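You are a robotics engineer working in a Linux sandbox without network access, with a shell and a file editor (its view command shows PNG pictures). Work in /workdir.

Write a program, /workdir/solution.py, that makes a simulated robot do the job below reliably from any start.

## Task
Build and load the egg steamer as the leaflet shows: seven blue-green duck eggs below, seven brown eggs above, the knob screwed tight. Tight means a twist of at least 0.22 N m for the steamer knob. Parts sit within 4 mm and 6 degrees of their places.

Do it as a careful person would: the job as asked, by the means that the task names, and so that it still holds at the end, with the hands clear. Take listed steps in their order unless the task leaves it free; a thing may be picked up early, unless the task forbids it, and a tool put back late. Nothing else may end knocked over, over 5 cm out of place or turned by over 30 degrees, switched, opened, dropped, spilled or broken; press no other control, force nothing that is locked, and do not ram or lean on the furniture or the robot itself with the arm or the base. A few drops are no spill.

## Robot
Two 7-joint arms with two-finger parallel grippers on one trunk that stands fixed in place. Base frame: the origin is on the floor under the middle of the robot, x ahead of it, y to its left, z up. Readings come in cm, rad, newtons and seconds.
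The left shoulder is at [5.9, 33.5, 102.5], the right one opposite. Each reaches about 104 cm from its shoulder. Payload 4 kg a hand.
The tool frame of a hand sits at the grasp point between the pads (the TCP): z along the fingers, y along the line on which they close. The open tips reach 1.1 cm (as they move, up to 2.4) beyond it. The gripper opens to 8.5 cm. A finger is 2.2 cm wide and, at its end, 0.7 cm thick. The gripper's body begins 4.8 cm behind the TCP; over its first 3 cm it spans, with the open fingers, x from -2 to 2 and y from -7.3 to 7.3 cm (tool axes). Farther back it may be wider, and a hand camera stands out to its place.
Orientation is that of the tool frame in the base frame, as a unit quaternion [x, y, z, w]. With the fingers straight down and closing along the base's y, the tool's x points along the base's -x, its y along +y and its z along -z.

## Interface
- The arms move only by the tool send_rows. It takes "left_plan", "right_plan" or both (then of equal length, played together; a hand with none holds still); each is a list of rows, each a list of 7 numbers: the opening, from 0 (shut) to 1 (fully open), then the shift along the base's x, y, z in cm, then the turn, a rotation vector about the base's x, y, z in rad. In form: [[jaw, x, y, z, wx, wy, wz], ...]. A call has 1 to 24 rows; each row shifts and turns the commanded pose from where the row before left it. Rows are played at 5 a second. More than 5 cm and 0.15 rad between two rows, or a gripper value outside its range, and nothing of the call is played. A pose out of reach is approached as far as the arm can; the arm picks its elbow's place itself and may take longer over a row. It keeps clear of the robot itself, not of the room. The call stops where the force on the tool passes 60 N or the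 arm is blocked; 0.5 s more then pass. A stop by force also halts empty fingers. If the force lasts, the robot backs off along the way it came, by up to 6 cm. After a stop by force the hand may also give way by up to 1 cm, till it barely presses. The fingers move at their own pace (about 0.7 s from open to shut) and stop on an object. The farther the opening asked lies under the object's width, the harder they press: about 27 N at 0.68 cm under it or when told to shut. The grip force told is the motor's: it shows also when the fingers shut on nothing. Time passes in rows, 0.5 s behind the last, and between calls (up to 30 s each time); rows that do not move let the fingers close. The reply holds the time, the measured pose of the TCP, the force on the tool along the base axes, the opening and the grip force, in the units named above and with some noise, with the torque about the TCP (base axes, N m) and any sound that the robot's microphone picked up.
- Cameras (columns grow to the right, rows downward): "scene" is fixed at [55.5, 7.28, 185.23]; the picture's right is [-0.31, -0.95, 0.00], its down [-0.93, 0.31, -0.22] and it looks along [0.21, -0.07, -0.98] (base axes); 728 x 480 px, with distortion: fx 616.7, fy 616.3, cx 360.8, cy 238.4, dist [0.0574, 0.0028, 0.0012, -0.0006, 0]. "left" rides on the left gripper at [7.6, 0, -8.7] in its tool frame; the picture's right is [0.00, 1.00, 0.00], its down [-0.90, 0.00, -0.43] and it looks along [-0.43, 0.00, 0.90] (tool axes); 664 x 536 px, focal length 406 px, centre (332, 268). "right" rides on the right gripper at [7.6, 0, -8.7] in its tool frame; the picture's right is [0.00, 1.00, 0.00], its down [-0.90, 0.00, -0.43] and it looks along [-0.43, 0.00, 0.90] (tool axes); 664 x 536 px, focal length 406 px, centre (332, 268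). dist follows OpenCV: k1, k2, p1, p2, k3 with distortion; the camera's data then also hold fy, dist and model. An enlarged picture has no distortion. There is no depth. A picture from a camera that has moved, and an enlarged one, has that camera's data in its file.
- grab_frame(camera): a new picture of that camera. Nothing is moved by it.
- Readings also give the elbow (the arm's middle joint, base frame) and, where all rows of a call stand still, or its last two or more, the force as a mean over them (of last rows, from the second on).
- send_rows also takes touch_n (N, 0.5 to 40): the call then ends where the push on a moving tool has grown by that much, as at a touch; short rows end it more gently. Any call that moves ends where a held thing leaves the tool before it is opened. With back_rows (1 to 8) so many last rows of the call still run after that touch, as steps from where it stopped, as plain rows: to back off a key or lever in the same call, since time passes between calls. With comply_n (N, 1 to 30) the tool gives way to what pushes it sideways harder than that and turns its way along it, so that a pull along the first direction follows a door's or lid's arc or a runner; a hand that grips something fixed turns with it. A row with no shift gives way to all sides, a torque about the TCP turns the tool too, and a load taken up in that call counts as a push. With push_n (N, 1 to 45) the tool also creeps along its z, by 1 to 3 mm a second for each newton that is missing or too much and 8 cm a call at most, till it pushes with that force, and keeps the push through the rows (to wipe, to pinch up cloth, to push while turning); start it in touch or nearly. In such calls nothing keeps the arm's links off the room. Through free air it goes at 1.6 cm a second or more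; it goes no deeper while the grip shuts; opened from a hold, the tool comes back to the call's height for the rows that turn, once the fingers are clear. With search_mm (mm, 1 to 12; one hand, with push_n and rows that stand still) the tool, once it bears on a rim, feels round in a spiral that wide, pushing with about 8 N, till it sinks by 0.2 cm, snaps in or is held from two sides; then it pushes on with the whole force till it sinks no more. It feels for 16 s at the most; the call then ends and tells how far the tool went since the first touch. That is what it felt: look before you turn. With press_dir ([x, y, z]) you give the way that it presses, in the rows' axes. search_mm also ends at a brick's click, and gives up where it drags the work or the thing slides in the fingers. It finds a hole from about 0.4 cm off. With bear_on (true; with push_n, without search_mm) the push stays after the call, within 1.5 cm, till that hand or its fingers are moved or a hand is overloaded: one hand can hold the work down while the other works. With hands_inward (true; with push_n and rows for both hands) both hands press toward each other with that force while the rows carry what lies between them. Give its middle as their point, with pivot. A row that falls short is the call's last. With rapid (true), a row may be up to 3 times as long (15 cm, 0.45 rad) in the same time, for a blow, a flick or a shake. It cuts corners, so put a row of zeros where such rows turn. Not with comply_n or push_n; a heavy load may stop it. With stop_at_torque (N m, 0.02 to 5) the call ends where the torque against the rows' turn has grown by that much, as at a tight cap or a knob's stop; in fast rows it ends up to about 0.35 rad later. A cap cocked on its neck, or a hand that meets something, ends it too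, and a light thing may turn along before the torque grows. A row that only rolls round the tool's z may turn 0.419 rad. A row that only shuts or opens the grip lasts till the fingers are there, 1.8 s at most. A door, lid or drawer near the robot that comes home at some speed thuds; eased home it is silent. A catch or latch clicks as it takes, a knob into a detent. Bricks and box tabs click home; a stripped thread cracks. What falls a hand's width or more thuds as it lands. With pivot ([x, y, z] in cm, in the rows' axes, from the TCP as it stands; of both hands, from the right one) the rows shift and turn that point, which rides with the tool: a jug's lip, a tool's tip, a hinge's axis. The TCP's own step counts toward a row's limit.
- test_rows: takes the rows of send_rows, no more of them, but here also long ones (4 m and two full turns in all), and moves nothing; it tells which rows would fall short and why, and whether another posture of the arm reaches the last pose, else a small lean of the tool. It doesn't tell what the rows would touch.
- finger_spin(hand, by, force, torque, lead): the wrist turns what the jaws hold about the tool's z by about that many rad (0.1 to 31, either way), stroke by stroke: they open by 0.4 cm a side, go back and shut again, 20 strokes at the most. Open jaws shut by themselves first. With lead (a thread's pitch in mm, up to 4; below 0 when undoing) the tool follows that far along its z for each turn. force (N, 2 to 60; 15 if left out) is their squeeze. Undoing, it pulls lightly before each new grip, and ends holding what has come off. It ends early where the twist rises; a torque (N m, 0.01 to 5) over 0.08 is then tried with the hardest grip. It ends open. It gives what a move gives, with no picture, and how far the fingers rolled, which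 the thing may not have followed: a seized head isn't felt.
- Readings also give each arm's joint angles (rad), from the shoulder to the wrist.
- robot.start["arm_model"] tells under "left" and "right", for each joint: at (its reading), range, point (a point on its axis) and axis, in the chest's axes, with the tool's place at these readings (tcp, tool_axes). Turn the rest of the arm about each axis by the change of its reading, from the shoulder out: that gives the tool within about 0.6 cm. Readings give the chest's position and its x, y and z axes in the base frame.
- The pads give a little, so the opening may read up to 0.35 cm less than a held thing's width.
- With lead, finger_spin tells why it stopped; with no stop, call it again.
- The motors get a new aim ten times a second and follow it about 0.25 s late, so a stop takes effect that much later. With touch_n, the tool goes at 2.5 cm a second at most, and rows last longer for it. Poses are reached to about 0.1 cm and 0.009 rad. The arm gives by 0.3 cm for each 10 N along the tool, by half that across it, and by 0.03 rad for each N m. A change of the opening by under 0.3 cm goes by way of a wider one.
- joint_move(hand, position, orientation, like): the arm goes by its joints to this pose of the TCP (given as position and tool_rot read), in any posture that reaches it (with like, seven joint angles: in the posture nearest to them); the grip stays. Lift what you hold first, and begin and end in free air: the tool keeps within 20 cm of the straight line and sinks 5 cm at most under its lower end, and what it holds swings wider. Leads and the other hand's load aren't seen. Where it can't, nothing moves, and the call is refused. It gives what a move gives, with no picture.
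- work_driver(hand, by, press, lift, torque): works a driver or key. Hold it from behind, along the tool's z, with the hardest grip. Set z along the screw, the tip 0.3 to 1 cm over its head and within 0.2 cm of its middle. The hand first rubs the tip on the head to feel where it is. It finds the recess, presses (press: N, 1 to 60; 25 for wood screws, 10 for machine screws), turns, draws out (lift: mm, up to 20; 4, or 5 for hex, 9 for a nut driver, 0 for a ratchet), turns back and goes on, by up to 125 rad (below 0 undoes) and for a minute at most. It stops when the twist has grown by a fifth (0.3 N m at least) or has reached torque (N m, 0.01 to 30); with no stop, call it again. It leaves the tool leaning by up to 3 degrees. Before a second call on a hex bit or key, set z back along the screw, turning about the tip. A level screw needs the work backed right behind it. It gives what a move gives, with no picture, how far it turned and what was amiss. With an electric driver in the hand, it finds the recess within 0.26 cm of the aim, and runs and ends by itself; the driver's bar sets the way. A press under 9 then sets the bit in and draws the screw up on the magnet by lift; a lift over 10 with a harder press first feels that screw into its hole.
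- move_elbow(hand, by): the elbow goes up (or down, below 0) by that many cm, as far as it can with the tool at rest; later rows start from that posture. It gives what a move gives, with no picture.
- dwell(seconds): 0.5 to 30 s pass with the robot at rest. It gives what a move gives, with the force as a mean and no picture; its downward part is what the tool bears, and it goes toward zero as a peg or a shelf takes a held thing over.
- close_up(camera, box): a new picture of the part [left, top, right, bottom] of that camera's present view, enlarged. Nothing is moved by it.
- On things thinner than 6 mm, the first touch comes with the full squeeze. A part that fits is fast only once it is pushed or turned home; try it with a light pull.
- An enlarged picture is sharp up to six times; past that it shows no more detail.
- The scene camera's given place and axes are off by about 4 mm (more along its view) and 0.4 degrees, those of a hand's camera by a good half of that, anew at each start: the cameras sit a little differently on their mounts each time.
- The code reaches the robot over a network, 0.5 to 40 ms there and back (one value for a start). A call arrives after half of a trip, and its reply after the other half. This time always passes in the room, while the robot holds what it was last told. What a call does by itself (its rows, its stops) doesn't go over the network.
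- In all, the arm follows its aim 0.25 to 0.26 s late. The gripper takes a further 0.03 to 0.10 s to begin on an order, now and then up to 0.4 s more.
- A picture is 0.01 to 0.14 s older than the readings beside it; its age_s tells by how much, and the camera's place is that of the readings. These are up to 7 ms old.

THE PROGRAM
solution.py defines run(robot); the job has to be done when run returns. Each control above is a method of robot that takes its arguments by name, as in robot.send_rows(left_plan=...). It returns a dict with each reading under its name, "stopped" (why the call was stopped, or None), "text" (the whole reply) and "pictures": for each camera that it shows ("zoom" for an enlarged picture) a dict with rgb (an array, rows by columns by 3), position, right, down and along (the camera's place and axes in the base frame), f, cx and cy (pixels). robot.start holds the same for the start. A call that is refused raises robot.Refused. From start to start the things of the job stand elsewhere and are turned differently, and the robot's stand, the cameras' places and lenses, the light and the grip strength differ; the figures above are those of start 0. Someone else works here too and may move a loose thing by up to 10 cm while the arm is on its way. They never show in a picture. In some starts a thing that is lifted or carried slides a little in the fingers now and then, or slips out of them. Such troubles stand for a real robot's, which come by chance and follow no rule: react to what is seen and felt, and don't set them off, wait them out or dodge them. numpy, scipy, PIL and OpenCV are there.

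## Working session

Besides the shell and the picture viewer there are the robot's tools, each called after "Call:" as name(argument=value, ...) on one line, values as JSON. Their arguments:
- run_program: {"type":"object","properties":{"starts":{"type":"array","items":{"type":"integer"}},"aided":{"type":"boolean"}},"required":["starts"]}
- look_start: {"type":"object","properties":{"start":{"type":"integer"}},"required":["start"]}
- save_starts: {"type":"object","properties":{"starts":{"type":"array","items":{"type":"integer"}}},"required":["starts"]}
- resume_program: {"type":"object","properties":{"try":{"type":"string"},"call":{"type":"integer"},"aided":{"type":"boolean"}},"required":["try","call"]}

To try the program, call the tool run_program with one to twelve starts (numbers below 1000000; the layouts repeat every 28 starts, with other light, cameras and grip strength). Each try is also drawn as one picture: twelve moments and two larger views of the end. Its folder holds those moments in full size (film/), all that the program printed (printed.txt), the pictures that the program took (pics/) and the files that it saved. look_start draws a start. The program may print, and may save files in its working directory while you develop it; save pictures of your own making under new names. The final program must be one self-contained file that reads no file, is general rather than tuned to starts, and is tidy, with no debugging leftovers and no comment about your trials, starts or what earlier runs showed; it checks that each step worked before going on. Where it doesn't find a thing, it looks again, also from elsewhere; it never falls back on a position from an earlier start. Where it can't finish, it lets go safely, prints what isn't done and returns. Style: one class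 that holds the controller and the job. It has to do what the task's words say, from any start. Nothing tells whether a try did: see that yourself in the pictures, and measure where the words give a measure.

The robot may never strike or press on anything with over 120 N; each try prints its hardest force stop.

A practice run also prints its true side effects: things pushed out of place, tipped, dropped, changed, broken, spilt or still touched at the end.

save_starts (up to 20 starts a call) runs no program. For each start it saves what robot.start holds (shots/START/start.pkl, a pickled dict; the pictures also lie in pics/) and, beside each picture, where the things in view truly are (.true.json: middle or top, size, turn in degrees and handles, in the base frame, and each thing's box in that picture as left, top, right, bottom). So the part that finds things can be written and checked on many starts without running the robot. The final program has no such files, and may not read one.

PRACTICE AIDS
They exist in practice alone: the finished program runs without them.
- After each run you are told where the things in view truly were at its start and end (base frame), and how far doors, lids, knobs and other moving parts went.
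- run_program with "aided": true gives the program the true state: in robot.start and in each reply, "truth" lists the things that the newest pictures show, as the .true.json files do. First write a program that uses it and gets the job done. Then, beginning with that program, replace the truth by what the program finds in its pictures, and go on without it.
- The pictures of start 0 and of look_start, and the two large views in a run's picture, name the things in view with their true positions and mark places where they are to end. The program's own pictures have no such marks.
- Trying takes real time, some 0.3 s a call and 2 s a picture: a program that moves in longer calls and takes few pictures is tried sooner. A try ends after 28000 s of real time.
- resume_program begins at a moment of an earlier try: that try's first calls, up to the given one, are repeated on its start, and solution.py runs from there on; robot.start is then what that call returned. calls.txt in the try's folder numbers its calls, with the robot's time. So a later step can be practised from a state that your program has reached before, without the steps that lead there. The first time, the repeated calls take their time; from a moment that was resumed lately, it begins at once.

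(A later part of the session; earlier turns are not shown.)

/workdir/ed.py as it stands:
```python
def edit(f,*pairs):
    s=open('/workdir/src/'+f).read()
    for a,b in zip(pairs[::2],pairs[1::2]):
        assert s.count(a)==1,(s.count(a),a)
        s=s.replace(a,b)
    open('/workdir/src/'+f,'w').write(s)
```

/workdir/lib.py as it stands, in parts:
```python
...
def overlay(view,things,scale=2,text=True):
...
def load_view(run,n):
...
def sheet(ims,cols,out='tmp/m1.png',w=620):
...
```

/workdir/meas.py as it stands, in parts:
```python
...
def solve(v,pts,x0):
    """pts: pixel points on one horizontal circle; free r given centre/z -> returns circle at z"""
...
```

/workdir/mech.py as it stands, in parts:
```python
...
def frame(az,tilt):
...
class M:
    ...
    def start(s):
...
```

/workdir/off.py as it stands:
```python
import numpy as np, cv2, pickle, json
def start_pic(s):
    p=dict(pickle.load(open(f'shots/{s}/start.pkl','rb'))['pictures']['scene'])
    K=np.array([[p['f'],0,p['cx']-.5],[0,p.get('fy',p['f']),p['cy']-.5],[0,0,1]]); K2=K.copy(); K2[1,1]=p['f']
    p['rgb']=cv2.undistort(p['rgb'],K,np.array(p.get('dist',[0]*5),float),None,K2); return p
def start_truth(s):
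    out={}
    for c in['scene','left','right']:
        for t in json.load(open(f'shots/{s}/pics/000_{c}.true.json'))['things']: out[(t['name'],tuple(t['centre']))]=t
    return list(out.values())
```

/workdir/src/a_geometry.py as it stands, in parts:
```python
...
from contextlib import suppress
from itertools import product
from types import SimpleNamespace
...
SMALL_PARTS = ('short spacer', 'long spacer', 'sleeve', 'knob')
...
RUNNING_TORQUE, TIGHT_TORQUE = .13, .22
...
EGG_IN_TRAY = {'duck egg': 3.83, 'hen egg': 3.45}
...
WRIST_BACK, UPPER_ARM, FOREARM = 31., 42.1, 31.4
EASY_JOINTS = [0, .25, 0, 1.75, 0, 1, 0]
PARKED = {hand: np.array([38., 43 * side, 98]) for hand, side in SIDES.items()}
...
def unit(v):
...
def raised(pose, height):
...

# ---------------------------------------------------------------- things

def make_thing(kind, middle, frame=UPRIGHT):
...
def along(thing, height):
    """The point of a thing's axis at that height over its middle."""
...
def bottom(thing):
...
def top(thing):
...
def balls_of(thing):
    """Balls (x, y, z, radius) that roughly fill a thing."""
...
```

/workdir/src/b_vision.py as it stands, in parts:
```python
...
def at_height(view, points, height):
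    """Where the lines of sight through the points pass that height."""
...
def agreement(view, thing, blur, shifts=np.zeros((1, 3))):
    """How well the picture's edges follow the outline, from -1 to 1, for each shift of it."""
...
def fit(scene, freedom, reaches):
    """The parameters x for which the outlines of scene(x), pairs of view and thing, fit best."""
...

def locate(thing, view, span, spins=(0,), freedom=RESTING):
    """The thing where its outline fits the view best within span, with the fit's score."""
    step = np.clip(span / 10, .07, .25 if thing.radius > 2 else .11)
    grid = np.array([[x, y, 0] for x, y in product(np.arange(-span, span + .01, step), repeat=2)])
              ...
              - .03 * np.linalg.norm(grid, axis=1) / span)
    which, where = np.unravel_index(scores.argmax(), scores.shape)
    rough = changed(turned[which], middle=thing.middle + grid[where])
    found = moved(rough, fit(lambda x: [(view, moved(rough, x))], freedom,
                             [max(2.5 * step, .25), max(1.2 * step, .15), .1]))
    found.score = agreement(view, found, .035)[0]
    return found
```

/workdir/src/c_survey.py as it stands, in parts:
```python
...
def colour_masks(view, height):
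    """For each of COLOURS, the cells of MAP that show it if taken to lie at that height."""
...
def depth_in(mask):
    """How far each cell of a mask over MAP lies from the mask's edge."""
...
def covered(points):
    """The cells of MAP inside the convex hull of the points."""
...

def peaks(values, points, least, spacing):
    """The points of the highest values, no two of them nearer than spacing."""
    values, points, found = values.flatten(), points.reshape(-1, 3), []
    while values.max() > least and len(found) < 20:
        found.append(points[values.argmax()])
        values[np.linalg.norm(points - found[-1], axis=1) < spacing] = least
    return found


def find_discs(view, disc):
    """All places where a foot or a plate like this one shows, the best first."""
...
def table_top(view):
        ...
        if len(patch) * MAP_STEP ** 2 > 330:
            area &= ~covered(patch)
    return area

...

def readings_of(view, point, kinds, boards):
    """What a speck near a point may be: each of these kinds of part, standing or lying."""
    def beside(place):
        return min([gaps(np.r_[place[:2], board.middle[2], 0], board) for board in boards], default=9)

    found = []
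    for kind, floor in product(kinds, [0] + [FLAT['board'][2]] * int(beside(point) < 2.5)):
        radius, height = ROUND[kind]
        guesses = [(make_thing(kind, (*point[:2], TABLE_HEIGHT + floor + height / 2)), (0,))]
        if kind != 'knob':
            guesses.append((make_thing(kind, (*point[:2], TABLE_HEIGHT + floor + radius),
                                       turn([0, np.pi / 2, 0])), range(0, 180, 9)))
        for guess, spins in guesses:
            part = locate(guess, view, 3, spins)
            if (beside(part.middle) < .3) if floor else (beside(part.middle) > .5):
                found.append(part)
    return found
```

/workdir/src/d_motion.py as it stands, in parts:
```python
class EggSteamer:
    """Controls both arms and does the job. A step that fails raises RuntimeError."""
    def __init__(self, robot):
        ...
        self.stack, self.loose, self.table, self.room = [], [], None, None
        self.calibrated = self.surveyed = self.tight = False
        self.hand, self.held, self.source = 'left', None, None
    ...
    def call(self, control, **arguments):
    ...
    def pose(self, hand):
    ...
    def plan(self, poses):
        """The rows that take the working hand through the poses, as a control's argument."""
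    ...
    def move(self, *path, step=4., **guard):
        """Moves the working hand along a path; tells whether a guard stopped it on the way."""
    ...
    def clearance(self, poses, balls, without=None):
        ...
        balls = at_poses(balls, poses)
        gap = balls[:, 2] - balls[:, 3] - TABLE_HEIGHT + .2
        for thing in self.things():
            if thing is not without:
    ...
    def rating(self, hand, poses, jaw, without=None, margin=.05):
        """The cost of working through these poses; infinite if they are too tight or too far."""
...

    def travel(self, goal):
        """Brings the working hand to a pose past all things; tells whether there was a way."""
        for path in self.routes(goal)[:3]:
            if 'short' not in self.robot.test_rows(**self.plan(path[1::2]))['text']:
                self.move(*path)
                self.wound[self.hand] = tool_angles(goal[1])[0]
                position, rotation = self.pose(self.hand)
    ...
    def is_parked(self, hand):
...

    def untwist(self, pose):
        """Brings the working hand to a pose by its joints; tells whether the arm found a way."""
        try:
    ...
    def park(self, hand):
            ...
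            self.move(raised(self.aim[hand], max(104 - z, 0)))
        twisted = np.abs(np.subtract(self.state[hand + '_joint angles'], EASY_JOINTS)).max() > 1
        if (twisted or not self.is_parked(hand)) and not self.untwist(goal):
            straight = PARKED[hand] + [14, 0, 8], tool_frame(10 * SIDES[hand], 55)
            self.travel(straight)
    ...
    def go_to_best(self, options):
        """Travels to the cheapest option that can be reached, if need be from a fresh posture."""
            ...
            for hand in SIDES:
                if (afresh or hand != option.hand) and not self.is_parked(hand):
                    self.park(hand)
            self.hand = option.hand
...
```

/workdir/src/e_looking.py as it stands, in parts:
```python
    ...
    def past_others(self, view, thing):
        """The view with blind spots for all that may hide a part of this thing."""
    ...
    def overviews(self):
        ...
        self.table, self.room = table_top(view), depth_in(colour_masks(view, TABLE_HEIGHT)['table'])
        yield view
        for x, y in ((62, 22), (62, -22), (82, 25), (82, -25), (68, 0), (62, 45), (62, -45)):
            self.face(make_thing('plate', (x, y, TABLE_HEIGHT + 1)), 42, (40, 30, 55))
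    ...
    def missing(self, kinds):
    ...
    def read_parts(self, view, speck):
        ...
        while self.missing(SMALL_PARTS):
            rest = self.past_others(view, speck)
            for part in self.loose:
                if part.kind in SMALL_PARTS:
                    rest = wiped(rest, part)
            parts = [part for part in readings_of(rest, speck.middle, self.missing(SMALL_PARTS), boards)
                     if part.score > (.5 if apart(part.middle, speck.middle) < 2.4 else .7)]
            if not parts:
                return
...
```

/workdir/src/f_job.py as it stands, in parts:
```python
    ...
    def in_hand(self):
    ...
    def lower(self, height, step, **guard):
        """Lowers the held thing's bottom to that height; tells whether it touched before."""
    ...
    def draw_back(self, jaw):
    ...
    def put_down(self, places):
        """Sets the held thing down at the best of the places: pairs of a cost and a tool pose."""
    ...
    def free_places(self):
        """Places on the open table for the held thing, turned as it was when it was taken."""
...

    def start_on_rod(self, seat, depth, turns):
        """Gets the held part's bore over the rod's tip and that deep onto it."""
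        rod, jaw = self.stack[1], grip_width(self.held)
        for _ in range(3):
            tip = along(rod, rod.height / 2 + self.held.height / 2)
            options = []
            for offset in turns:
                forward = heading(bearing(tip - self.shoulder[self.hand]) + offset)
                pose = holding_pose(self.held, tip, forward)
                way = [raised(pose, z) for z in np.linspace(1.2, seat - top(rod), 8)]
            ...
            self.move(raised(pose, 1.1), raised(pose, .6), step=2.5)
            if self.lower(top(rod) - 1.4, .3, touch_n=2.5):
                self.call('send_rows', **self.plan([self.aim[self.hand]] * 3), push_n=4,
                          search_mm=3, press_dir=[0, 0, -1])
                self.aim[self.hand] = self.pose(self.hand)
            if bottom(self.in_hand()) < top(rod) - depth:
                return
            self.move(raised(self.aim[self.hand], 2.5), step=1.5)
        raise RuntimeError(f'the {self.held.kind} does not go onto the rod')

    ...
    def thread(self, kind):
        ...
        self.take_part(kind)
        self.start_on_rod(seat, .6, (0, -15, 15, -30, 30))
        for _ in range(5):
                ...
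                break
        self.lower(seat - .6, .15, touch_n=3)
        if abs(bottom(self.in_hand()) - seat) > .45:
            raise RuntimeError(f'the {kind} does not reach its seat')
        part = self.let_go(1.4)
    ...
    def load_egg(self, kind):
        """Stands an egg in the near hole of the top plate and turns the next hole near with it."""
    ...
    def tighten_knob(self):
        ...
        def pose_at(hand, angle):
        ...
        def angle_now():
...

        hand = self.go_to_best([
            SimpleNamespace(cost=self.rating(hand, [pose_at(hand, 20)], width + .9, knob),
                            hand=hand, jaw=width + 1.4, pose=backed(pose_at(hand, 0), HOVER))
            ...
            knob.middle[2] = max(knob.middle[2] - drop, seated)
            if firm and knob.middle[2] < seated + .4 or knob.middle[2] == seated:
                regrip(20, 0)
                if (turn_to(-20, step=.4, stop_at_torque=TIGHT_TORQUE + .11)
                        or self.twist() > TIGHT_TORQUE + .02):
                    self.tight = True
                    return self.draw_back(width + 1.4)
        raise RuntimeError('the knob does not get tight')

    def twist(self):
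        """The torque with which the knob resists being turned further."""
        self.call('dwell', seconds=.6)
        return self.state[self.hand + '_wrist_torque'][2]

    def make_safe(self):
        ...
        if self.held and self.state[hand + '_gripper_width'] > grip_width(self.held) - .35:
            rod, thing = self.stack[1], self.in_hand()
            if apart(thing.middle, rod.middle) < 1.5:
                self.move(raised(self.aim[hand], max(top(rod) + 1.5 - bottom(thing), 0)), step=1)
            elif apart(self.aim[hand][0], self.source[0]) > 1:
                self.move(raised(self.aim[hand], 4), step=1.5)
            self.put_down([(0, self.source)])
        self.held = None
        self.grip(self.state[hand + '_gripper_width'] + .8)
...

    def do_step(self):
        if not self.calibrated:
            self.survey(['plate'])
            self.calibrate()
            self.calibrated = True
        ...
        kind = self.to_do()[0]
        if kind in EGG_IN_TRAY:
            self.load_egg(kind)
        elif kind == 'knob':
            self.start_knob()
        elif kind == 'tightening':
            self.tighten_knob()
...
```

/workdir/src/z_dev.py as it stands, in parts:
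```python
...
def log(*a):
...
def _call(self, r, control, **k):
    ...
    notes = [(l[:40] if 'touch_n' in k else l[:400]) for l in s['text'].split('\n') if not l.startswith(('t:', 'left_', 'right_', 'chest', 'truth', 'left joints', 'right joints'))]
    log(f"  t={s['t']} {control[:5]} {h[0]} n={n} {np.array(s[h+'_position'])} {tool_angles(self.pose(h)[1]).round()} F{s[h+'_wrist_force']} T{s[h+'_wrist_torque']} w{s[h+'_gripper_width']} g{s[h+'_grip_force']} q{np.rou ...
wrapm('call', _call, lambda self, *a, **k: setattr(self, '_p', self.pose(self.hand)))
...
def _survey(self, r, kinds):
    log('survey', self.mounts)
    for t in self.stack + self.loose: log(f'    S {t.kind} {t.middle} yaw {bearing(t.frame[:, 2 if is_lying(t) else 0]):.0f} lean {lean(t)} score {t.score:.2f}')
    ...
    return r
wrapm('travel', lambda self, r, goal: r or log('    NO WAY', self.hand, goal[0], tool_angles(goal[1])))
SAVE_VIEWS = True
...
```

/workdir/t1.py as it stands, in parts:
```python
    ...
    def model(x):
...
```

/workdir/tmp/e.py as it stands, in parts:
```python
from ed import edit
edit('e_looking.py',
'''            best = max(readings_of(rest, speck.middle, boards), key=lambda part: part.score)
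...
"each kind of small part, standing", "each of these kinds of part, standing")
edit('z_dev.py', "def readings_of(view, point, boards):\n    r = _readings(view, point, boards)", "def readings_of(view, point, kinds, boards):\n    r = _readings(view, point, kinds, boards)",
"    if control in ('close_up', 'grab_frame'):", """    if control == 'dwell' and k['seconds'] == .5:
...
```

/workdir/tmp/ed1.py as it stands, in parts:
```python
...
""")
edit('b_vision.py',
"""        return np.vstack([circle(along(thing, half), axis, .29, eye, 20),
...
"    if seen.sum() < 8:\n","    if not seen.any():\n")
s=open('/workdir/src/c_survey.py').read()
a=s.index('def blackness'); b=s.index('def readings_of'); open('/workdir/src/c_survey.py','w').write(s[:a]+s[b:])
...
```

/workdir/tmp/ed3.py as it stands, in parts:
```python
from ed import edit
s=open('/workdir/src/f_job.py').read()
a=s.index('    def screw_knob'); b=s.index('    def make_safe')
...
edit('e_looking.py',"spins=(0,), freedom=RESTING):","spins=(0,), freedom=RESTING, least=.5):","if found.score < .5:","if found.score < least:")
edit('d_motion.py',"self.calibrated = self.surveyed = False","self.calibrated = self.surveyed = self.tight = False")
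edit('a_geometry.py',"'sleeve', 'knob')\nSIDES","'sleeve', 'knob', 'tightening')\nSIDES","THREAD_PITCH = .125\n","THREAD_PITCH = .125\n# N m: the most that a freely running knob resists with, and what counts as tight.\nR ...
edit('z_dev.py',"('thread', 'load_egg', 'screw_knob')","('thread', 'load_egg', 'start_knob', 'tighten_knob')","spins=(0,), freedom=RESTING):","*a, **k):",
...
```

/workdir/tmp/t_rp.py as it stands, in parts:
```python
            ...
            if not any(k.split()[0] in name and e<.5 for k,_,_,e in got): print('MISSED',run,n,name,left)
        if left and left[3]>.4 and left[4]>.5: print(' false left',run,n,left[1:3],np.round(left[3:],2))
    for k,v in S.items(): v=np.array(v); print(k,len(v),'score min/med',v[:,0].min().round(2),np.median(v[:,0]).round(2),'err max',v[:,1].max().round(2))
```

View /workdir/tmp/m1.png

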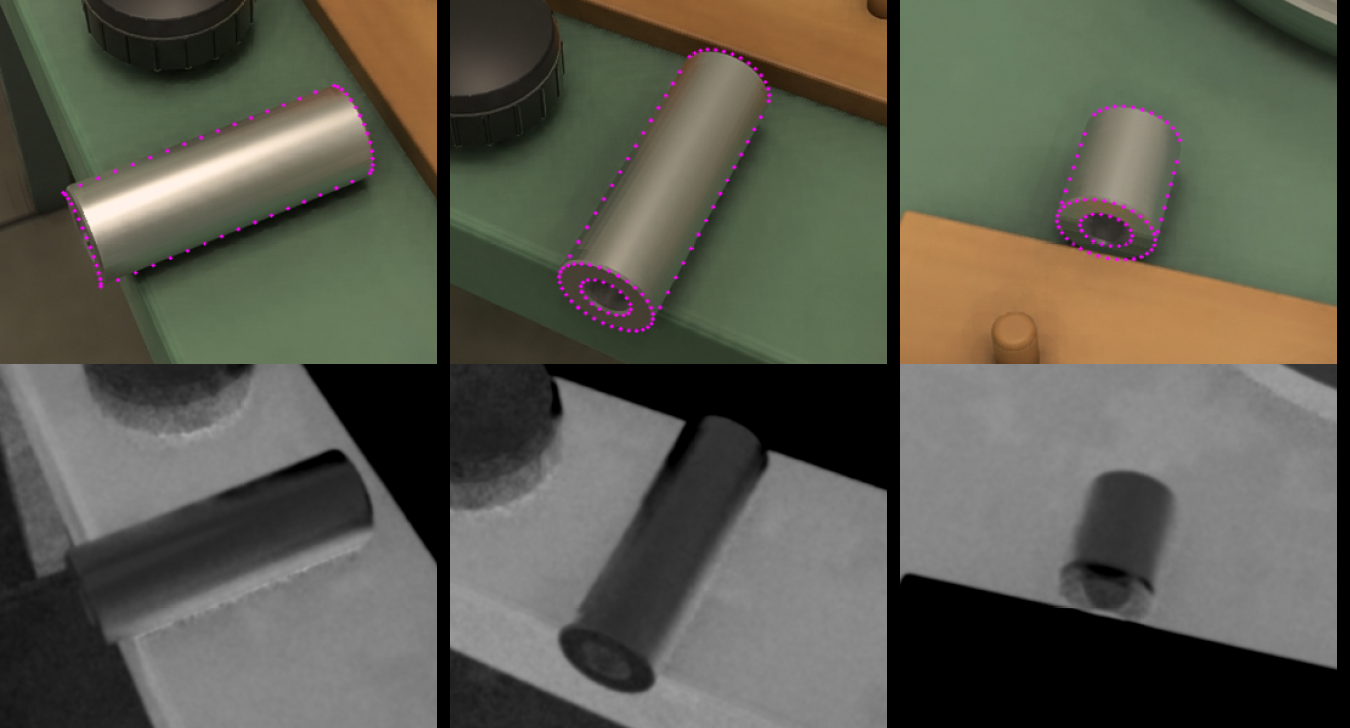

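```bash
cd /workdir && ./py - <<'E'
from ed import edit
edit('b_vision.py',"step = np.clip(span / 10, .07, .25 if thing.radius > 2 else .11)","step = np.clip(span / 10, .07, .25 if thing.radius > 2 else .14)",
"""    which, where = np.unravel_index(scores.argmax(), scores.shape)
    rough = changed(turned[which], middle=thing.middle + grid[where])
    found = moved(rough, fit(lambda x: [(view, moved(rough, x))], freedom,
                             [max(2.5 * step, .25), max(1.2 * step, .15), .1]))
    found.score = agreement(view, found, .035)[0]
    return found
""","""

    def refined(shift):
        best = scores[:, (grid == shift).all(1)].argmax()
        rough = changed(turned[best], middle=thing.middle + shift)
        found = moved(rough, fit(lambda x: [(view, moved(rough, x))], freedom,
                                 [max(2.5 * step, .25), max(1.2 * step, .15), .1]))
        return changed(found, score=agreement(view, found, .035)[0])

    shifts = peaks(scores.max(0), grid, scores.max() - .15, .45)[:6]
    return max(map(refined, shifts), key=lambda found: found.score)
"""[1:],
"def locate(",'''def peaks(values, points, least, spacing):
    """The points of the highest values, no two of them nearer than spacing."""
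    values, points, found = values.flatten(), points.reshape(-1, 3), []
    while values.max() > least and len(found) < 20:
        found.append(points[values.argmax()])
        values[np.linalg.norm(points - found[-1], axis=1) < spacing] = least
    return found


def locate(''')
s=open('src/c_survey.py').read()
a=s.index('def peaks('); b=s.index('def find_discs(')
s=s[:a]+s[b:]
a=s.index('def readings_of(')
s=s[:a]+'''def readings_of(view, point, kinds, boards):
    """What a speck near a point may be: each of these kinds of part, standing or lying."""
    def beside(place):
        return min([gaps(np.r_[place[:2], board.middle[2], 0], board) for board in boards], default=9)

    def grey_on_top(part):
        rise, span = part.height / 2, .7 * part.radius * part.frame[:, 0]
        if is_lying(part):
            rise, span = part.radius, .4 * part.height * part.frame[:, 2]
        crown = part.middle + rise * UP + np.linspace(-span, span, 9)
        return grey[covered(at_height(view, crown, SPECK_HEIGHT))].mean() > .75

    masks, found = colour_masks(view, SPECK_HEIGHT), []
    grey = ~(masks['table'] | masks['brown'] | masks['red tray'] | masks['blue tray'])
    for kind, floor in product(kinds, [0] + [FLAT['board'][2]] * int(beside(point) < 3)):
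        radius, height = ROUND[kind]
        guesses = [(make_thing(kind, (*point[:2], TABLE_HEIGHT + floor + height / 2)), (0,))]
        if kind != 'knob':
            guesses.append((make_thing(kind, (*point[:2], TABLE_HEIGHT + floor + radius),
                                       turn([0, np.pi / 2, 0])), range(0, 180, 9)))
        for guess, spins in guesses:
            part = locate(guess, view, 4.2, spins)
            supported = beside(part.middle) < .3 if floor else beside(part.middle) > .5
            if supported and grey_on_top(part):
                found.append(part)
    return found


'''
open('src/c_survey.py','w').write(s)
edit('e_looking.py',"(.5 if apart(part.middle, speck.middle) < 2.4 else .7)","(.42 if apart(part.middle, speck.middle) < 2 else .7)")
E
sed -i "s/left\[3\]>.4 /left[3]>.36 /" tmp/t_rp.py; time ./py tmp/t_rp.py
```

```text
85 time 7.791226591783412
MISSED 014_start4 11 short spacer None
 false left 014_start4 12 ('knob', np.False_) [ 0.69 99.    4.64]
 false left 015_start1 12 ('sleeve', np.True_) [ 0.63 99.    2.54]
 false left 015_start11 15 ('short spacer', np.True_) [ 0.41 58.22  2.9 ]
 false left 015_start11 17 ('short spacer', np.True_) [ 0.39 58.22  3.84]
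 false left 015_start11 18 ('sleeve', np.True_) [ 0.45 99.    4.3 ]
MISSED 015_start4 11 short spacer None
 false left 015_start4 12 ('knob', np.False_) [ 0.37 99.    4.02]
 false left 016_start1 12 ('sleeve', np.True_) [ 0.65 99.    2.38]
MISSED 016_start4 11 short spacer None
 false left 017_start29 13 ('sleeve', np.True_) [ 0.47 99.    3.74]
 false left 017_start33 10 ('short spacer', np.True_) [ 0.37 99.    4.29]
 false left 017_start33 11 ('knob', np.False_) [ 0.6  99.    4.51]
 false left 018_start61 10 ('short spacer', np.True_) [ 0.37 99.    3.99]
 false left 018_start63 11 ('sleeve', np.True_) [ 0.41 99.    1.83]
 false left 018_start67 15 ('short spacer', np.True_) [ 0.4  58.07  2.78]
 false left 018_start67 16 ('sleeve', np.True_) [ 0.48 99.    5.05]
 false left 018_start67 18 ('sleeve', np.True_) [ 0.44 99.    3.63]
('knob', np.False_) 20 score min/med 0.71 0.79 err max 0.0
('long spacer', np.True_) 3 score min/med 0.64 0.73 err max 0.21
('sleeve', np.False_) 16 score min/med 0.88 0.92 err max 0.0
('long spacer', np.False_) 20 score min/med 0.68 0.82 err max 0.23
('short spacer', np.False_) 13 score min/med 0.78 0.81 err max 0.19
('sleeve', np.True_) 4 score min/med 0.85 0.85 err max 0.0
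('short spacer', np.True_) 5 score min/med 0.5 0.58 err max 0.13
real	5m50.173s
user	10m24.364s
sys	0m33.793s
```

```bash
cd /workdir && cat > tmp/t_l.py <<'E'
from lib import *
ims=[]
for run,n,name in (('014_start4',11,'short'),('016_start4',11,'short')):
    d=load_view(run,n); tr=[t for t in start_truth(int(run.split('start')[1])%28) if name in t['name']][0]; print(tr['centre'])
    a=locate(make_thing('short spacer',tr['centre']),d.view,.5); print(a.middle,a.score)
    crown=a.middle+1.1*UP+np.linspace(-.66,.66,9)[:,None]*[1,0,0]
    print(tints(d.view,crown)[:,0].round(2).T)
    m=colour_masks(d.view,SPECK_HEIGHT); c=covered(at_height(d.view,crown,SPECK_HEIGHT)); print({k:v[c].mean() for k,v in m.items()})
    ims.append(overlay(d.view,[a],1,False))
sheet(ims,2,w=450)
E
./py tmp/t_l.py
```

```text
[61.0, 6.1, 75.9]
[60.83  6.21 75.9 ] 0.8370940965044459
[[-0.04]
 [ 0.14]
 [ 5.01]]
{'table': np.float64(0.0), 'grey': np.float64(0.5714285714285714), 'duck egg': np.float64(0.0), 'brown': np.float64(0.2857142857142857), 'red tray': np.float64(0.0), 'blue tray': np.float64(0.0)}
[61.0, 6.1, 75.9]
[60.79  6.19 75.9 ] 0.82806921274975
[[-0.04]
 [ 0.15]
 [ 4.98]]
{'table': np.float64(0.0), 'grey': np.float64(0.3333333333333333), 'duck egg': np.float64(0.0), 'brown': np.float64(0.6666666666666666), 'red tray': np.float64(0.0), 'blue tray': np.float64(0.0)}
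```

View /workdir/tmp/m1.png

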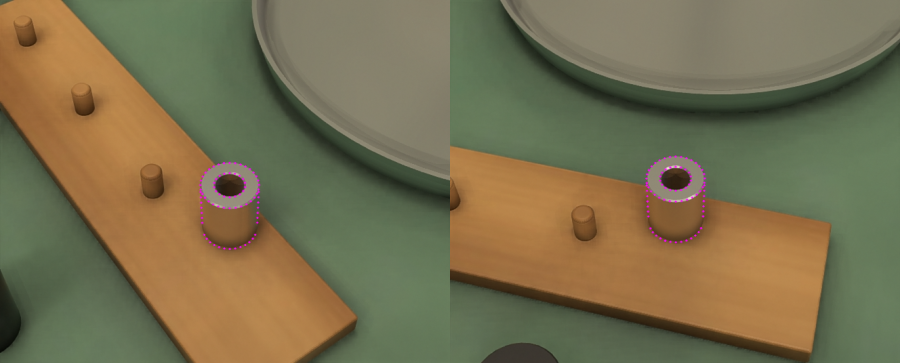

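```bash
cd /workdir && ./py - <<'E'
from ed import edit
edit('c_survey.py','''    def grey_on_top(part):
        rise, span = part.height / 2, .7 * part.radius * part.frame[:, 0]
        if is_lying(part):
            rise, span = part.radius, .4 * part.height * part.frame[:, 2]
        crown = part.middle + rise * UP + np.linspace(-span, span, 9)
        return grey[covered(at_height(view, crown, SPECK_HEIGHT))].mean() > .75
''','''    def is_clear(part):
        if apart(part.middle, point) > 2 or not is_lying(part):
            return part.score > (.7 if apart(part.middle, point) > 2.4 or is_lying(part) else .55)
        crown = np.array([along(part, share * part.height) for share in (-.4, .4)]) + part.radius * UP
        return part.score > .42 and grey[covered(at_height(view, crown, SPECK_HEIGHT))].mean() > .75
''',"if supported and grey_on_top(part):","if supported and is_clear(part):",
"            area &= ~covered(patch)\n","            area &= depth_in(~covered(patch)) > 4\n")
edit('e_looking.py','''            rest = self.past_others(view, speck)
            for part in self.loose:
                if part.kind in SMALL_PARTS:
                    rest = wiped(rest, part)
            parts = [part for part in readings_of(rest, speck.middle, self.missing(SMALL_PARTS), boards)
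                     if part.score > (.42 if apart(part.middle, speck.middle) < 2 else .7)]
''','''            known = [thing for thing in self.loose if thing.kind in SMALL_PARTS]
            rest = reduce(wiped, known, self.past_others(view, speck))
            parts = [part for part in readings_of(rest, speck.middle, self.missing(SMALL_PARTS), boards)
                     if all(gaps(balls_of(part), other).min() > -.3 for other in known)]
''')
edit('a_geometry.py',"from itertools import product","from functools import reduce\nfrom itertools import product")
E
cat tmp/t_el.py; ./py tmp/t_el.py 2>&1 | head -50 | cut -c1-220; python3 - <<'E'
import pickle,numpy as np
M=pickle.load(open('/workdir/shots/0/start.pkl','rb'))['arm_model']
for k,v in M['left'].items(): print(k,np.round(v,2).tolist())
E
```

```text
from lib import *
import re,sys
M=pickle.load(open('shots/0/start.pkl','rb'))['arm_model']
def fk(h,q):
    m=M[h]; P=np.array(m['point']+[m['tcp']],float); A=np.array(m['axis'],float); 
    for i in range(7):
        R=turn(unit(A[i])*(q[i]-m['at'][i])); P[i+1:]=P[i]+(P[i+1:]-P[i])@R.T; A[i+1:]=A[i+1:]@R.T
    return P+[0,0,102.5]
def sag(P):
    arm=P[5]-P[1]; L=np.linalg.norm(arm); c=(FOREARM**2+L**2-UPPER_ARM**2)/(2*FOREARM*L)
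    f=turn(np.arccos(np.clip(c,-1,1))*unit(np.cross(UP,arm)))@unit(arm); return (P[5]-FOREARM*f)[2]-P[3][2]
for run in sys.argv[1:]:
    out=[];cur=None
    for l in open(f'runs/{run}/log.txt'):
        if l.startswith('STEP') or cur is None: cur=[l.split()[1][:4] if l.startswith('STEP') else 'srv',[]]; out.append(cur)
        m=re.search(r' ([lr]) n=.* q\[(.*?)\]',l)
        if m:
            q=np.array(m.group(2).split(),float); P=fk({'l':'left','r':'right'}[m.group(1)],q); cur[1].append([P[3][2],sag(P),abs(q[2]),abs(q[4]),abs(q[6])])
    print(run,' '.join(f'{n}:{a[:,0].min():.0f}/{a[:,1].max():.0f}/{a[:,3].max():.1f}/{a[:,4].max():.1f}' for n,a in [(n,np.array(a)) for n,a in out if a]))
at [-0.1, 0.27, -0.66, 1.55, 0.17, 1.38, 2.57]
range [[-3.05, 3.05], [-2.2, 2.2], [-3.05, 3.05], [0.03, 2.53], [-3.05, 3.05], [-2.04, 2.04], [-3.05, 3.05]]
point [[6.0, 33.0, -12.84], [5.95, 33.53, 0.0], [11.52, 34.74, 20.26], [16.84, 34.77, 40.62], [33.75, 23.21, 36.7], [42.49, 17.6, 34.66], [42.49, 17.58, 17.91]]
axis [[0.0, 0.0, -1.0], [-0.1, 0.99, 0.0], [0.27, 0.03, 0.96], [0.5, 0.85, -0.16], [0.83, -0.53, -0.19], [0.54, 0.84, 0.0], [0.0, -0.0, -1.0]]Traceback (most recent call last):
  File "<stdin>", line 3, in <module>
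    return _wrapfunc(a, 'round', decimals=decimals, out=out)
    return _wrapit(obj, method, *args, **kwds)
    result = getattr(arr, method)(*args, **kwds)
numpy._core._exceptions._UFuncOutputCastingError: Cannot cast ufunc 'multiply' output from dtype('float64') to dtype('bool') with casting rule 'same_kind'
```

```bash
cd /workdir && cat > tmp/t_q.py <<'E'
import os; os.environ['OMP_NUM_THREADS']='1'
import sys; sys.path.insert(0,'tmp')
from t_ik import *
def jac(h,q):
    P,A=fk(h,q); return P,A,np.vstack([np.cross(A[:7],P[7]-P[:7]).T/100,A[:7].T])
def up(h,q,pose):
    for i in range(60):
        P,A,J=jac(h,q); n=np.linalg.svd(J)[2][-1]
        dz=(np.cross(A[:3],P[3]-P[:3])[:,2])@n[:3]
        if abs(dz)<.25: break
        q2=follow(h,q+n*np.clip(dz*.02,-.15,.15)/1,[pose])
        if np.abs(q2).max()>3.0: break
        q=q2
    return q
for s in (56,57,59,63,67):
  v=make_view(start_pic(s%28)); T=MAP[table_top(v)]; T=T[T[:,0]<70]; print(s,'table y',T[:,1].min(),T[:,1].max())
  seq={'left':[],'right':[]}
  for l in open(f'runs/018_start{s}/log.txt'):
    if l.startswith('STEP tight'): break
    m=re.search(r't=(\S+) (\S+) ([lr]) n=(\d+) \[(.*?)\] \[(.*?)\].* g(\S+) q\[(.*?)\]',l)
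    if m: seq[{'l':'left','r':'right'}[m.group(3)]].append((m.group(2),(np.array(m.group(5).split(),float),tool_frame(*np.array(m.group(6).split(),float))),np.array(m.group(8).split(),float),float(m.group(7))))
  for pol in (0,1,2):
   out=[]
   for h,S in seq.items():
    k=[i for i,x in enumerate(S) if x[0]=='joint'][0]; q=S[k][2]; Y=[];Z=[];Q=[];W=[];nu=nr=0; park=S[k]
    for a,b in zip(S[k:],S[k+1:]):
        if b[0]=='joint': q=b[2]; continue
        far=np.linalg.norm(a[1][0]-b[1][0])>10
        if not far and np.linalg.norm(turn_between(a[1][1],b[1][1]))<.1: continue
        start=a[1]
        if far and pol:
            if a[3]<3 and (abs(q[4])>1.6 or abs(q[6])>1.9): q=park[2]; start=park[1]; nr+=1
            q2=up(h,q,start)
            if fk(h,q2)[0][3,2]-fk(h,q)[0][3,2]>3: q=q2; nu+=1
        path=arch(start,b[1],6*far,0,0)[1::2]
        for i,p in enumerate(path):
            q=follow(h,q,[p]); P=fk(h,q)[0]; Y.append(P[3,1]*SIDES[h]); Z.append(P[3,2]); Q.append(max(abs(q[4]),abs(q[6]))); W.append(P[5,1]*SIDES[h])
            if pol==2 and far and i==5:
                q2=up(h,q,p)
                if fk(h,q2)[0][3,2]-P[3,2]>3: q=q2; nu+=1
    out.append(f'{h[0]}: elbow y {max(Y):.0f} z {min(Z):.0f} wrist y {max(W):.0f} q {max(Q):.1f} ups {nu} resets {nr}')
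   print('  ',pol,out)
E
time ./py tmp/t_q.py
```

```text
474
56 table y -62.75 63.0
   0 ['l: elbow y 65 z 109 wrist y 56 q 3.1 ups 0 resets 0', 'r: elbow y 72 z 98 wrist y 54 q 3.1 ups 0 resets 0']
   1 ['l: elbow y 66 z 115 wrist y 56 q 3.1 ups 10 resets 2', 'r: elbow y 61 z 109 wrist y 54 q 2.0 ups 13 resets 0']
   2 ['l: elbow y 63 z 115 wrist y 56 q 3.1 ups 11 resets 1', 'r: elbow y 61 z 109 wrist y 54 q 2.0 ups 15 resets 0']
57 table y -56.75 56.75
   0 ['l: elbow y 63 z 122 wrist y 56 q 1.2 ups 0 resets 0', 'r: elbow y 64 z 111 wrist y 48 q 3.1 ups 0 resets 0']
   1 ['l: elbow y 71 z 116 wrist y 56 q 2.9 ups 10 resets 1', 'r: elbow y 64 z 102 wrist y 48 q 2.8 ups 10 resets 3']
   2 ['l: elbow y 71 z 116 wrist y 56 q 2.2 ups 13 resets 0', 'r: elbow y 64 z 102 wrist y 48 q 2.8 ups 11 resets 3']
59 table y -62.0 53.75Traceback (most recent call last):
  File "/workdir/tmp/t_q.py", line 41, in <module>
    out.append(f'{h[0]}: elbow y {max(Y):.0f} z {min(Z):.0f} wrist y {max(W):.0f} q {max(Q):.1f} ups {nu} resets {nr}')
                                  ~~~^^^
ValueError: max() iterable argument is empty

real	0m26.834s
user	0m25.290s
sys	0m1.528s
```

```bash
cd /workdir && cat > tmp/t_e.py <<'E'
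from lib import *
ims=[]
for s in range(14):
    v=make_view(start_pic(s)); m=colour_masks(v,TABLE_HEIGHT); T=MAP[depth_in(m['table'])>2]
    seen=sum(m.values())>0
    f=[T[np.abs(T[:,1]-y)<6][:,0].min()-2 for y in (-35,35)]
    tr=start_truth(s); ys=[t['centre'][1] for t in tr if 'egg' in t['name'] and 'plate' not in t['name']]
    print(s,'front',f,'left',[round(T[np.abs(T[:,0]-x)<4][:,1].max()+2) for x in (60,75,90)],'seen to',[round(MAP[seen&(np.abs(MAP[...,0]-x)<4)][:,1].max()) for x in (60,75,90)],'right',round(T[:,1].min()-2),'eggs',min(ys),max(ys))
E
./py tmp/t_e.py
```

```text
0 front [np.float64(71.25), np.float64(72.25)] left [64, 64, 64] seen to [68, 68, 65] right -65 eggs -39.1 38.2
1 front [np.float64(58.25), np.float64(67.25)] left [54, 61, 70] seen to [54, 62, 68] right -59 eggs -31.1 38.6
2 front [np.float64(56.0), np.float64(72.5)] left [51, 70, 70] seen to [68, 68, 68] right -60 eggs -32.6 40.8
3 front [np.float64(65.25), np.float64(50.75)] left [51, 58, 64] seen to [52, 59, 67] right -64 eggs -36.0 37.1
4 front [np.float64(55.25), np.float64(67.5)] left [70, 70, 70] seen to [68, 68, 68] right -55 eggs -26.5 45.9
5 front [np.float64(50.5), np.float64(49.75)] left [22, 70, 70] seen to [68, 68, 68] right -60 eggs -30.7 44.7
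6 front [np.float64(57.0), np.float64(69.75)] left [70, 70, 70] seen to [68, 68, 68] right -59 eggs -34.9 40.1
7 front [np.float64(51.75), np.float64(51.75)] left [60, 60, 60] seen to [68, 68, 68] right -70 eggs -44.1 32.1
8 front [np.float64(67.25), np.float64(60.25)] left [54, 54, 54] seen to [68, 68, 68] right -70 eggs -49.3 25.8
9 front [np.float64(73.75), np.float64(56.0)] left [60, 60, 59] seen to [67, 68, 59] right -70 eggs -41.5 30.8
10 front [np.float64(51.25), np.float64(51.25)] left [54, 60, 60] seen to [55, 66, 60] right -70 eggs -42.1 34.8
11 front [np.float64(67.0), np.float64(51.0)] left [65, 65, 65] seen to [65, 67, 68] right -64 eggs -38.3 39.8
12 front [np.float64(65.5), np.float64(68.25)] left [60, 70, 70] seen to [61, 68, 68] right -59 eggs -34.7 40.8
13 front [np.float64(51.0), np.float64(50.75)] left [52, 61, 64] seen to [52, 62, 68] right -65 eggs -35.2 35.6
```

```bash
cd /workdir && ./py - <<'E'
from ed import edit
edit('a_geometry.py','''# ---------------------------------------------------------------- things
''','''def elbow_track(model, angles, path):
    """Where the elbow will be at each pose of a path, given like the model in the chest's frame."""
    for position, rotation in path:
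        for _ in range(3):
            points = np.array([*model['point'], model['tcp']], float)
            axes = np.vstack([unit(np.array(model['axis'])), model['tool_axes']])
            for k, angle in enumerate(np.subtract(angles, model['at'])):
                swing = turn(angle * axes[k]).T
                points[k + 1:] = points[k] + (points[k + 1:] - points[k]) @ swing
                axes[k + 1:] = axes[k + 1:] @ swing
            slopes = np.c_[np.cross(axes[:7], points[7] - points[:7]) / 100, axes[:7]]
            error = np.r_[(position - points[7]) / 100, turn_between(axes[7:].T, rotation)]
            angles = angles + slopes @ np.linalg.solve(slopes.T @ slopes + 4e-4 * np.eye(6), error)
        yield points[3]


# ---------------------------------------------------------------- things
''',"EASY_JOINTS =","ELBOW_RADIUS = 6.\n# How far the arms may reach out over the table's sides, where a wall may stand.\nOVERHANG = 8.\nEASY_JOINTS =")
edit('d_motion.py',"        self.calibrated = self.surveyed","""        cells = MAP[depth_in(colour_masks(self.cameras['scene'], TABLE_HEIGHT)['table']) > 2]
        self.bounds = {hand: max((side * cells[:, 1]).max() + 2, 50) + OVERHANG
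                       for hand, side in SIDES.items()}
        self.calibrated = self.surveyed""",
"""        gap = balls[:, 2] - balls[:, 3] - TABLE_HEIGHT + .2
""","""        gap = np.min([balls[:, 2] - TABLE_HEIGHT + .2, self.bounds['left'] - balls[:, 1],
                      self.bounds['right'] + balls[:, 1]], axis=0) - balls[:, 3]
""",
"""    def travel(self, goal):
""",'''    def elbow_run(self, path):
        """How many poses of a path can be passed before the elbow swings too far out or down."""
        hand, chest = self.hand, np.array(self.state['chest position'])
        elbows = chest + list(elbow_track(self.robot.start['arm_model'][hand],
                                          self.state[hand + '_joint angles'],
                                          [(position - chest, frame) for position, frame in path]))
        out = ((SIDES[hand] * elbows[:, 1] > self.bounds[hand] - ELBOW_RADIUS)
               | (elbows[:, 2] < TABLE_HEIGHT + 26))
        return out.argmax() if out.any() else len(path)

    def follow(self, path):
        """Moves along a path, and raises the elbow wherever that is needed."""
        while path:
            if self.elbow_run(path) < len(path):
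                self.call('move_elbow', hand=self.hand, by=25)
            count = self.elbow_run(path)
            if not count:
                raise RuntimeError(f'the {self.hand} elbow has no room')
            self.move(*path[:count])
            path = path[count:]

    def travel(self, goal):
''',"                self.move(*path)\n","                self.follow(path)\n",
"""    def untwist(self, pose):
""",'''    def twist_of(self, hand):
        """How far an arm's posture is from the easy one (rad)."""
        return np.abs(np.subtract(self.state[hand + '_joint angles'], EASY_JOINTS)).max()

    def untwist(self, pose):
''',"""        twisted = np.abs(np.subtract(self.state[hand + '_joint angles'], EASY_JOINTS)).max() > 1
        if (twisted or not self.is_parked(hand)) and not self.untwist(goal):
""","""        if (self.twist_of(hand) > 1 or not self.is_parked(hand)) and not self.untwist(goal):
""","""                if (afresh or hand != option.hand) and not self.is_parked(hand):
""","""                twisted = not self.held and self.twist_of(hand) > 1.9
                if (afresh or twisted or hand != option.hand) and not self.is_parked(hand):
""")
edit('f_job.py',"""            if self.lower(top(rod) - 1.4, .3, touch_n=2.5):
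                self.call('send_rows', **self.plan([self.aim[self.hand]] * 3), push_n=4,
                          search_mm=3, press_dir=[0, 0, -1])
                self.aim[self.hand] = self.pose(self.hand)
            if bottom(self.in_hand()) < top(rod) - depth:
                return
            self.move(raised(self.aim[self.hand], 2.5), step=1.5)
""","""            for _ in range(2):
                if self.lower(top(rod) - depth - 1.2, .3, touch_n=2.5):
                    self.call('send_rows', **self.plan([self.aim[self.hand]] * 3), push_n=4,
                              search_mm=3, press_dir=[0, 0, -1])
                    self.aim[self.hand] = self.pose(self.hand)
                if bottom(self.in_hand()) < top(rod) - depth:
                    return
            self.lift_off_rod()
""","    def start_on_rod(self",'''    def lift_off_rod(self):
        rise = top(self.stack[1]) + 2 - bottom(self.in_hand())
        self.move(raised(self.aim[self.hand], max(rise, 0)), step=1)

    def start_on_rod(self''',
"self.start_on_rod(seat, .6, (0","self.start_on_rod(seat, 2, (0",
"""        self.lower(seat - .6, .15, touch_n=3)
        if abs(bottom(self.in_hand()) - seat) > .45:
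""","""        for _ in range(3):
            self.lower(seat - .6, .15, touch_n=3.5)
            if bottom(self.in_hand()) < seat + .25:
                break
        if abs(bottom(self.in_hand()) - seat) > .45:
""",
"""        hand = self.go_to_best([
            SimpleNamespace(cost=self.rating(hand, [pose_at(hand, 20)]""",'''        def cinch():
            """Turns on by small steps in the hardest grip; tells whether the knob is tight."""
            regrip(20, 0)
            twists = []
            while angle_now() > -25 and max(twists, default=0) < TIGHT_TORQUE + .1:
                turn_to(angle_now() - 3)
                twists.append(self.resistance(knob))
            return max(twists) > TIGHT_TORQUE + .03

        hand = self.go_to_best([
            SimpleNamespace(cost=self.rating(hand, [pose_at(hand, 20)]''',
"""            if firm and knob.middle[2] < seated + .4 or knob.middle[2] == seated:
                regrip(20, 0)
                if (turn_to(-20, step=.4, stop_at_torque=TIGHT_TORQUE + .11)
                        or self.twist() > TIGHT_TORQUE + .02):
                    self.tight = True
                    return self.draw_back(width + 1.4)
""","""            if (firm and knob.middle[2] < seated + .4 or knob.middle[2] == seated) and cinch():
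                self.tight = True
                return self.draw_back(width + 1.4)
""",
'''    def twist(self):
        """The torque with which the knob resists being turned further."""
        self.call('dwell', seconds=.6)
        return self.state[self.hand + '_wrist_torque'][2]
''','''    def resistance(self, knob):
        """The steady torque about its axis with which the knob resists being turned further."""
        lever, torques = (self.pose(self.hand)[0] - knob.middle) / 100, []
        for _ in range(2):
            self.call('dwell', seconds=.6)
            torques.append(self.state[self.hand + '_wrist_torque'][2]
                           + np.cross(lever, self.state[self.hand + '_wrist_force'])[2])
        return np.mean(torques)
''',
"""            rod, thing = self.stack[1], self.in_hand()
            if apart(thing.middle, rod.middle) < 1.5:
                self.move(raised(self.aim[hand], max(top(rod) + 1.5 - bottom(thing), 0)), step=1)
            elif apart(self.aim[hand][0], self.source[0]) > 1:
                self.move(raised(self.aim[hand], 4), step=1.5)
            self.put_down([(0, self.source)])
""","""            if apart(self.in_hand().middle, self.stack[1].middle) < 1.5:
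                self.lift_off_rod()
            elif apart(self.aim[hand][0], self.source[0]) > 1:
                self.move(raised(self.aim[hand], 4), step=1.5)
            self.put_down([(-9, self.source)] + self.free_places() * (self.held.radius < 2))
""",
"""    def do_step(self):
""","""    def do_step(self):
        if self.held:
            self.make_safe()
""",
"""        if kind in EGG_IN_TRAY:
            self.load_egg(kind)
        elif kind == 'knob':
""","""        if kind in EGG_IN_TRAY:
            return self.load_egg(kind)
        self.park(self.hand)
        if kind == 'knob':
""")
edit('z_dev.py',"wrapm('travel',","wrapm('resistance', lambda self, r, k: log(f'    resist {r:.3f}'))\nwrapm('travel',",
"q{np.round(s[h+'_joint angles'],1)}\"","q{np.round(s[h+'_joint angles'],1)} e{np.round(s[h+'_elbow'])}\"","log('survey', self.mounts)","log('survey', self.bounds, self.mounts)")
E
./mk; grep -n "reduce\|wiped" src/*.py | head -5; python3 - <<'E'
import pickle
s=pickle.load(open('/workdir/shots/0/start.pkl','rb')); print([k for k in s])
E
```

```text
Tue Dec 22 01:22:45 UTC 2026
src/a_geometry.py:7:from functools import reduce
src/b_vision.py:108:def wiped(view, thing):
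src/e_looking.py:172:            rest = reduce(wiped, known, self.past_others(view, speck))
['stopped', 'text', 't', 'left_position', 'left_tool_rot', 'left_wrist_force', 'left_wrist_torque', 'left_gripper_width', 'left_grip_force', 'left_joint angles', 'left_elbow', 'right_position', 'right_tool_rot', 'right_wrist_force', 'right_wrist_torque', 'right_gripper_width', 'right_grip_force', 'right_joint angles', 'right_elbow', 'chest position', 'chest axes', 'pictures', 'arm_model']
```

```bash
cd /workdir && ./py - <<'E'
from ed import edit
edit('d_motion.py',"""        out = ((SIDES[hand] * elbows[:, 1] > self.bounds[hand] - ELBOW_RADIUS)
               | (elbows[:, 2] < TABLE_HEIGHT + 26))
        return out.argmax() if out.any() else len(path)
""","""        excess = np.maximum(SIDES[hand] * elbows[:, 1] + ELBOW_RADIUS - self.bounds[hand],
                            TABLE_HEIGHT + 26 - elbows[:, 2])
        return np.append(excess > max(excess[0] + .5, 0), True).argmax()
""",'''raises the elbow wherever that is needed."""''','''raises the elbow where needed; tells whether it got through."""''',
"""            if not count:
                raise RuntimeError(f'the {self.hand} elbow has no room')
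""","""            if count < min(3, len(path)):
                return False
""","            path = path[count:]\n","            path = path[count:]\n        return True\n",
"                self.follow(path)\n","                if not self.follow(path):\n                    return False\n")
E
./mk; ./py - <<'E'
from lib import *
s=pickle.load(open('shots/0/start.pkl','rb'))
class R: start=s
j=EggSteamer(R); print(j.bounds)
path=arch(j.aim['left'],(np.array([60,40,82.]),tool_frame(-70,35)),6,0,0)
t=time.time(); print(j.elbow_run(path),time.time()-t)
c=np.array(s['chest position']); print((c+list(elbow_track(s['arm_model']['left'],s['left_joint angles'],[(p-c,r) for p,r in path])))[::6], s['left_elbow'])
E
```

```text
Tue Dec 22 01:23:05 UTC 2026
{'left': np.float64(74.0), 'right': np.float64(73.75)}
24 0.02643728256225586
[[ 16.79  34.78 143.11]
 [ 20.93  35.92 141.71]
 [ 27.54  41.42 137.63]
 [ 30.43  49.2  132.66]] [16.87, 34.8, 143.12]
```

```bash
cd /workdir && ./py - <<'E'
from ed import edit
edit('d_motion.py',"""        cells = MAP[depth_in(colour_masks(self.cameras['scene'], TABLE_HEIGHT)['table']) > 2]
        self.bounds = {hand: max((side * cells[:, 1]).max() + 2, 50) + OVERHANG
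                       for hand, side in SIDES.items()}
""","""        self.bounds = dict.fromkeys(SIDES, PARKED['left'][1] + 15)
""")
edit('e_looking.py',"""        yield view
        for x, y""","""        for hand, side in SIDES.items():
            edge = np.max(side * MAP[self.room > 2][:, 1], initial=0) + 2
            self.bounds[hand] = max(self.bounds[hand], edge + OVERHANG)
        yield view
        for x, y""")
E
./mk
```

```text
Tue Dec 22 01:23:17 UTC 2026
```

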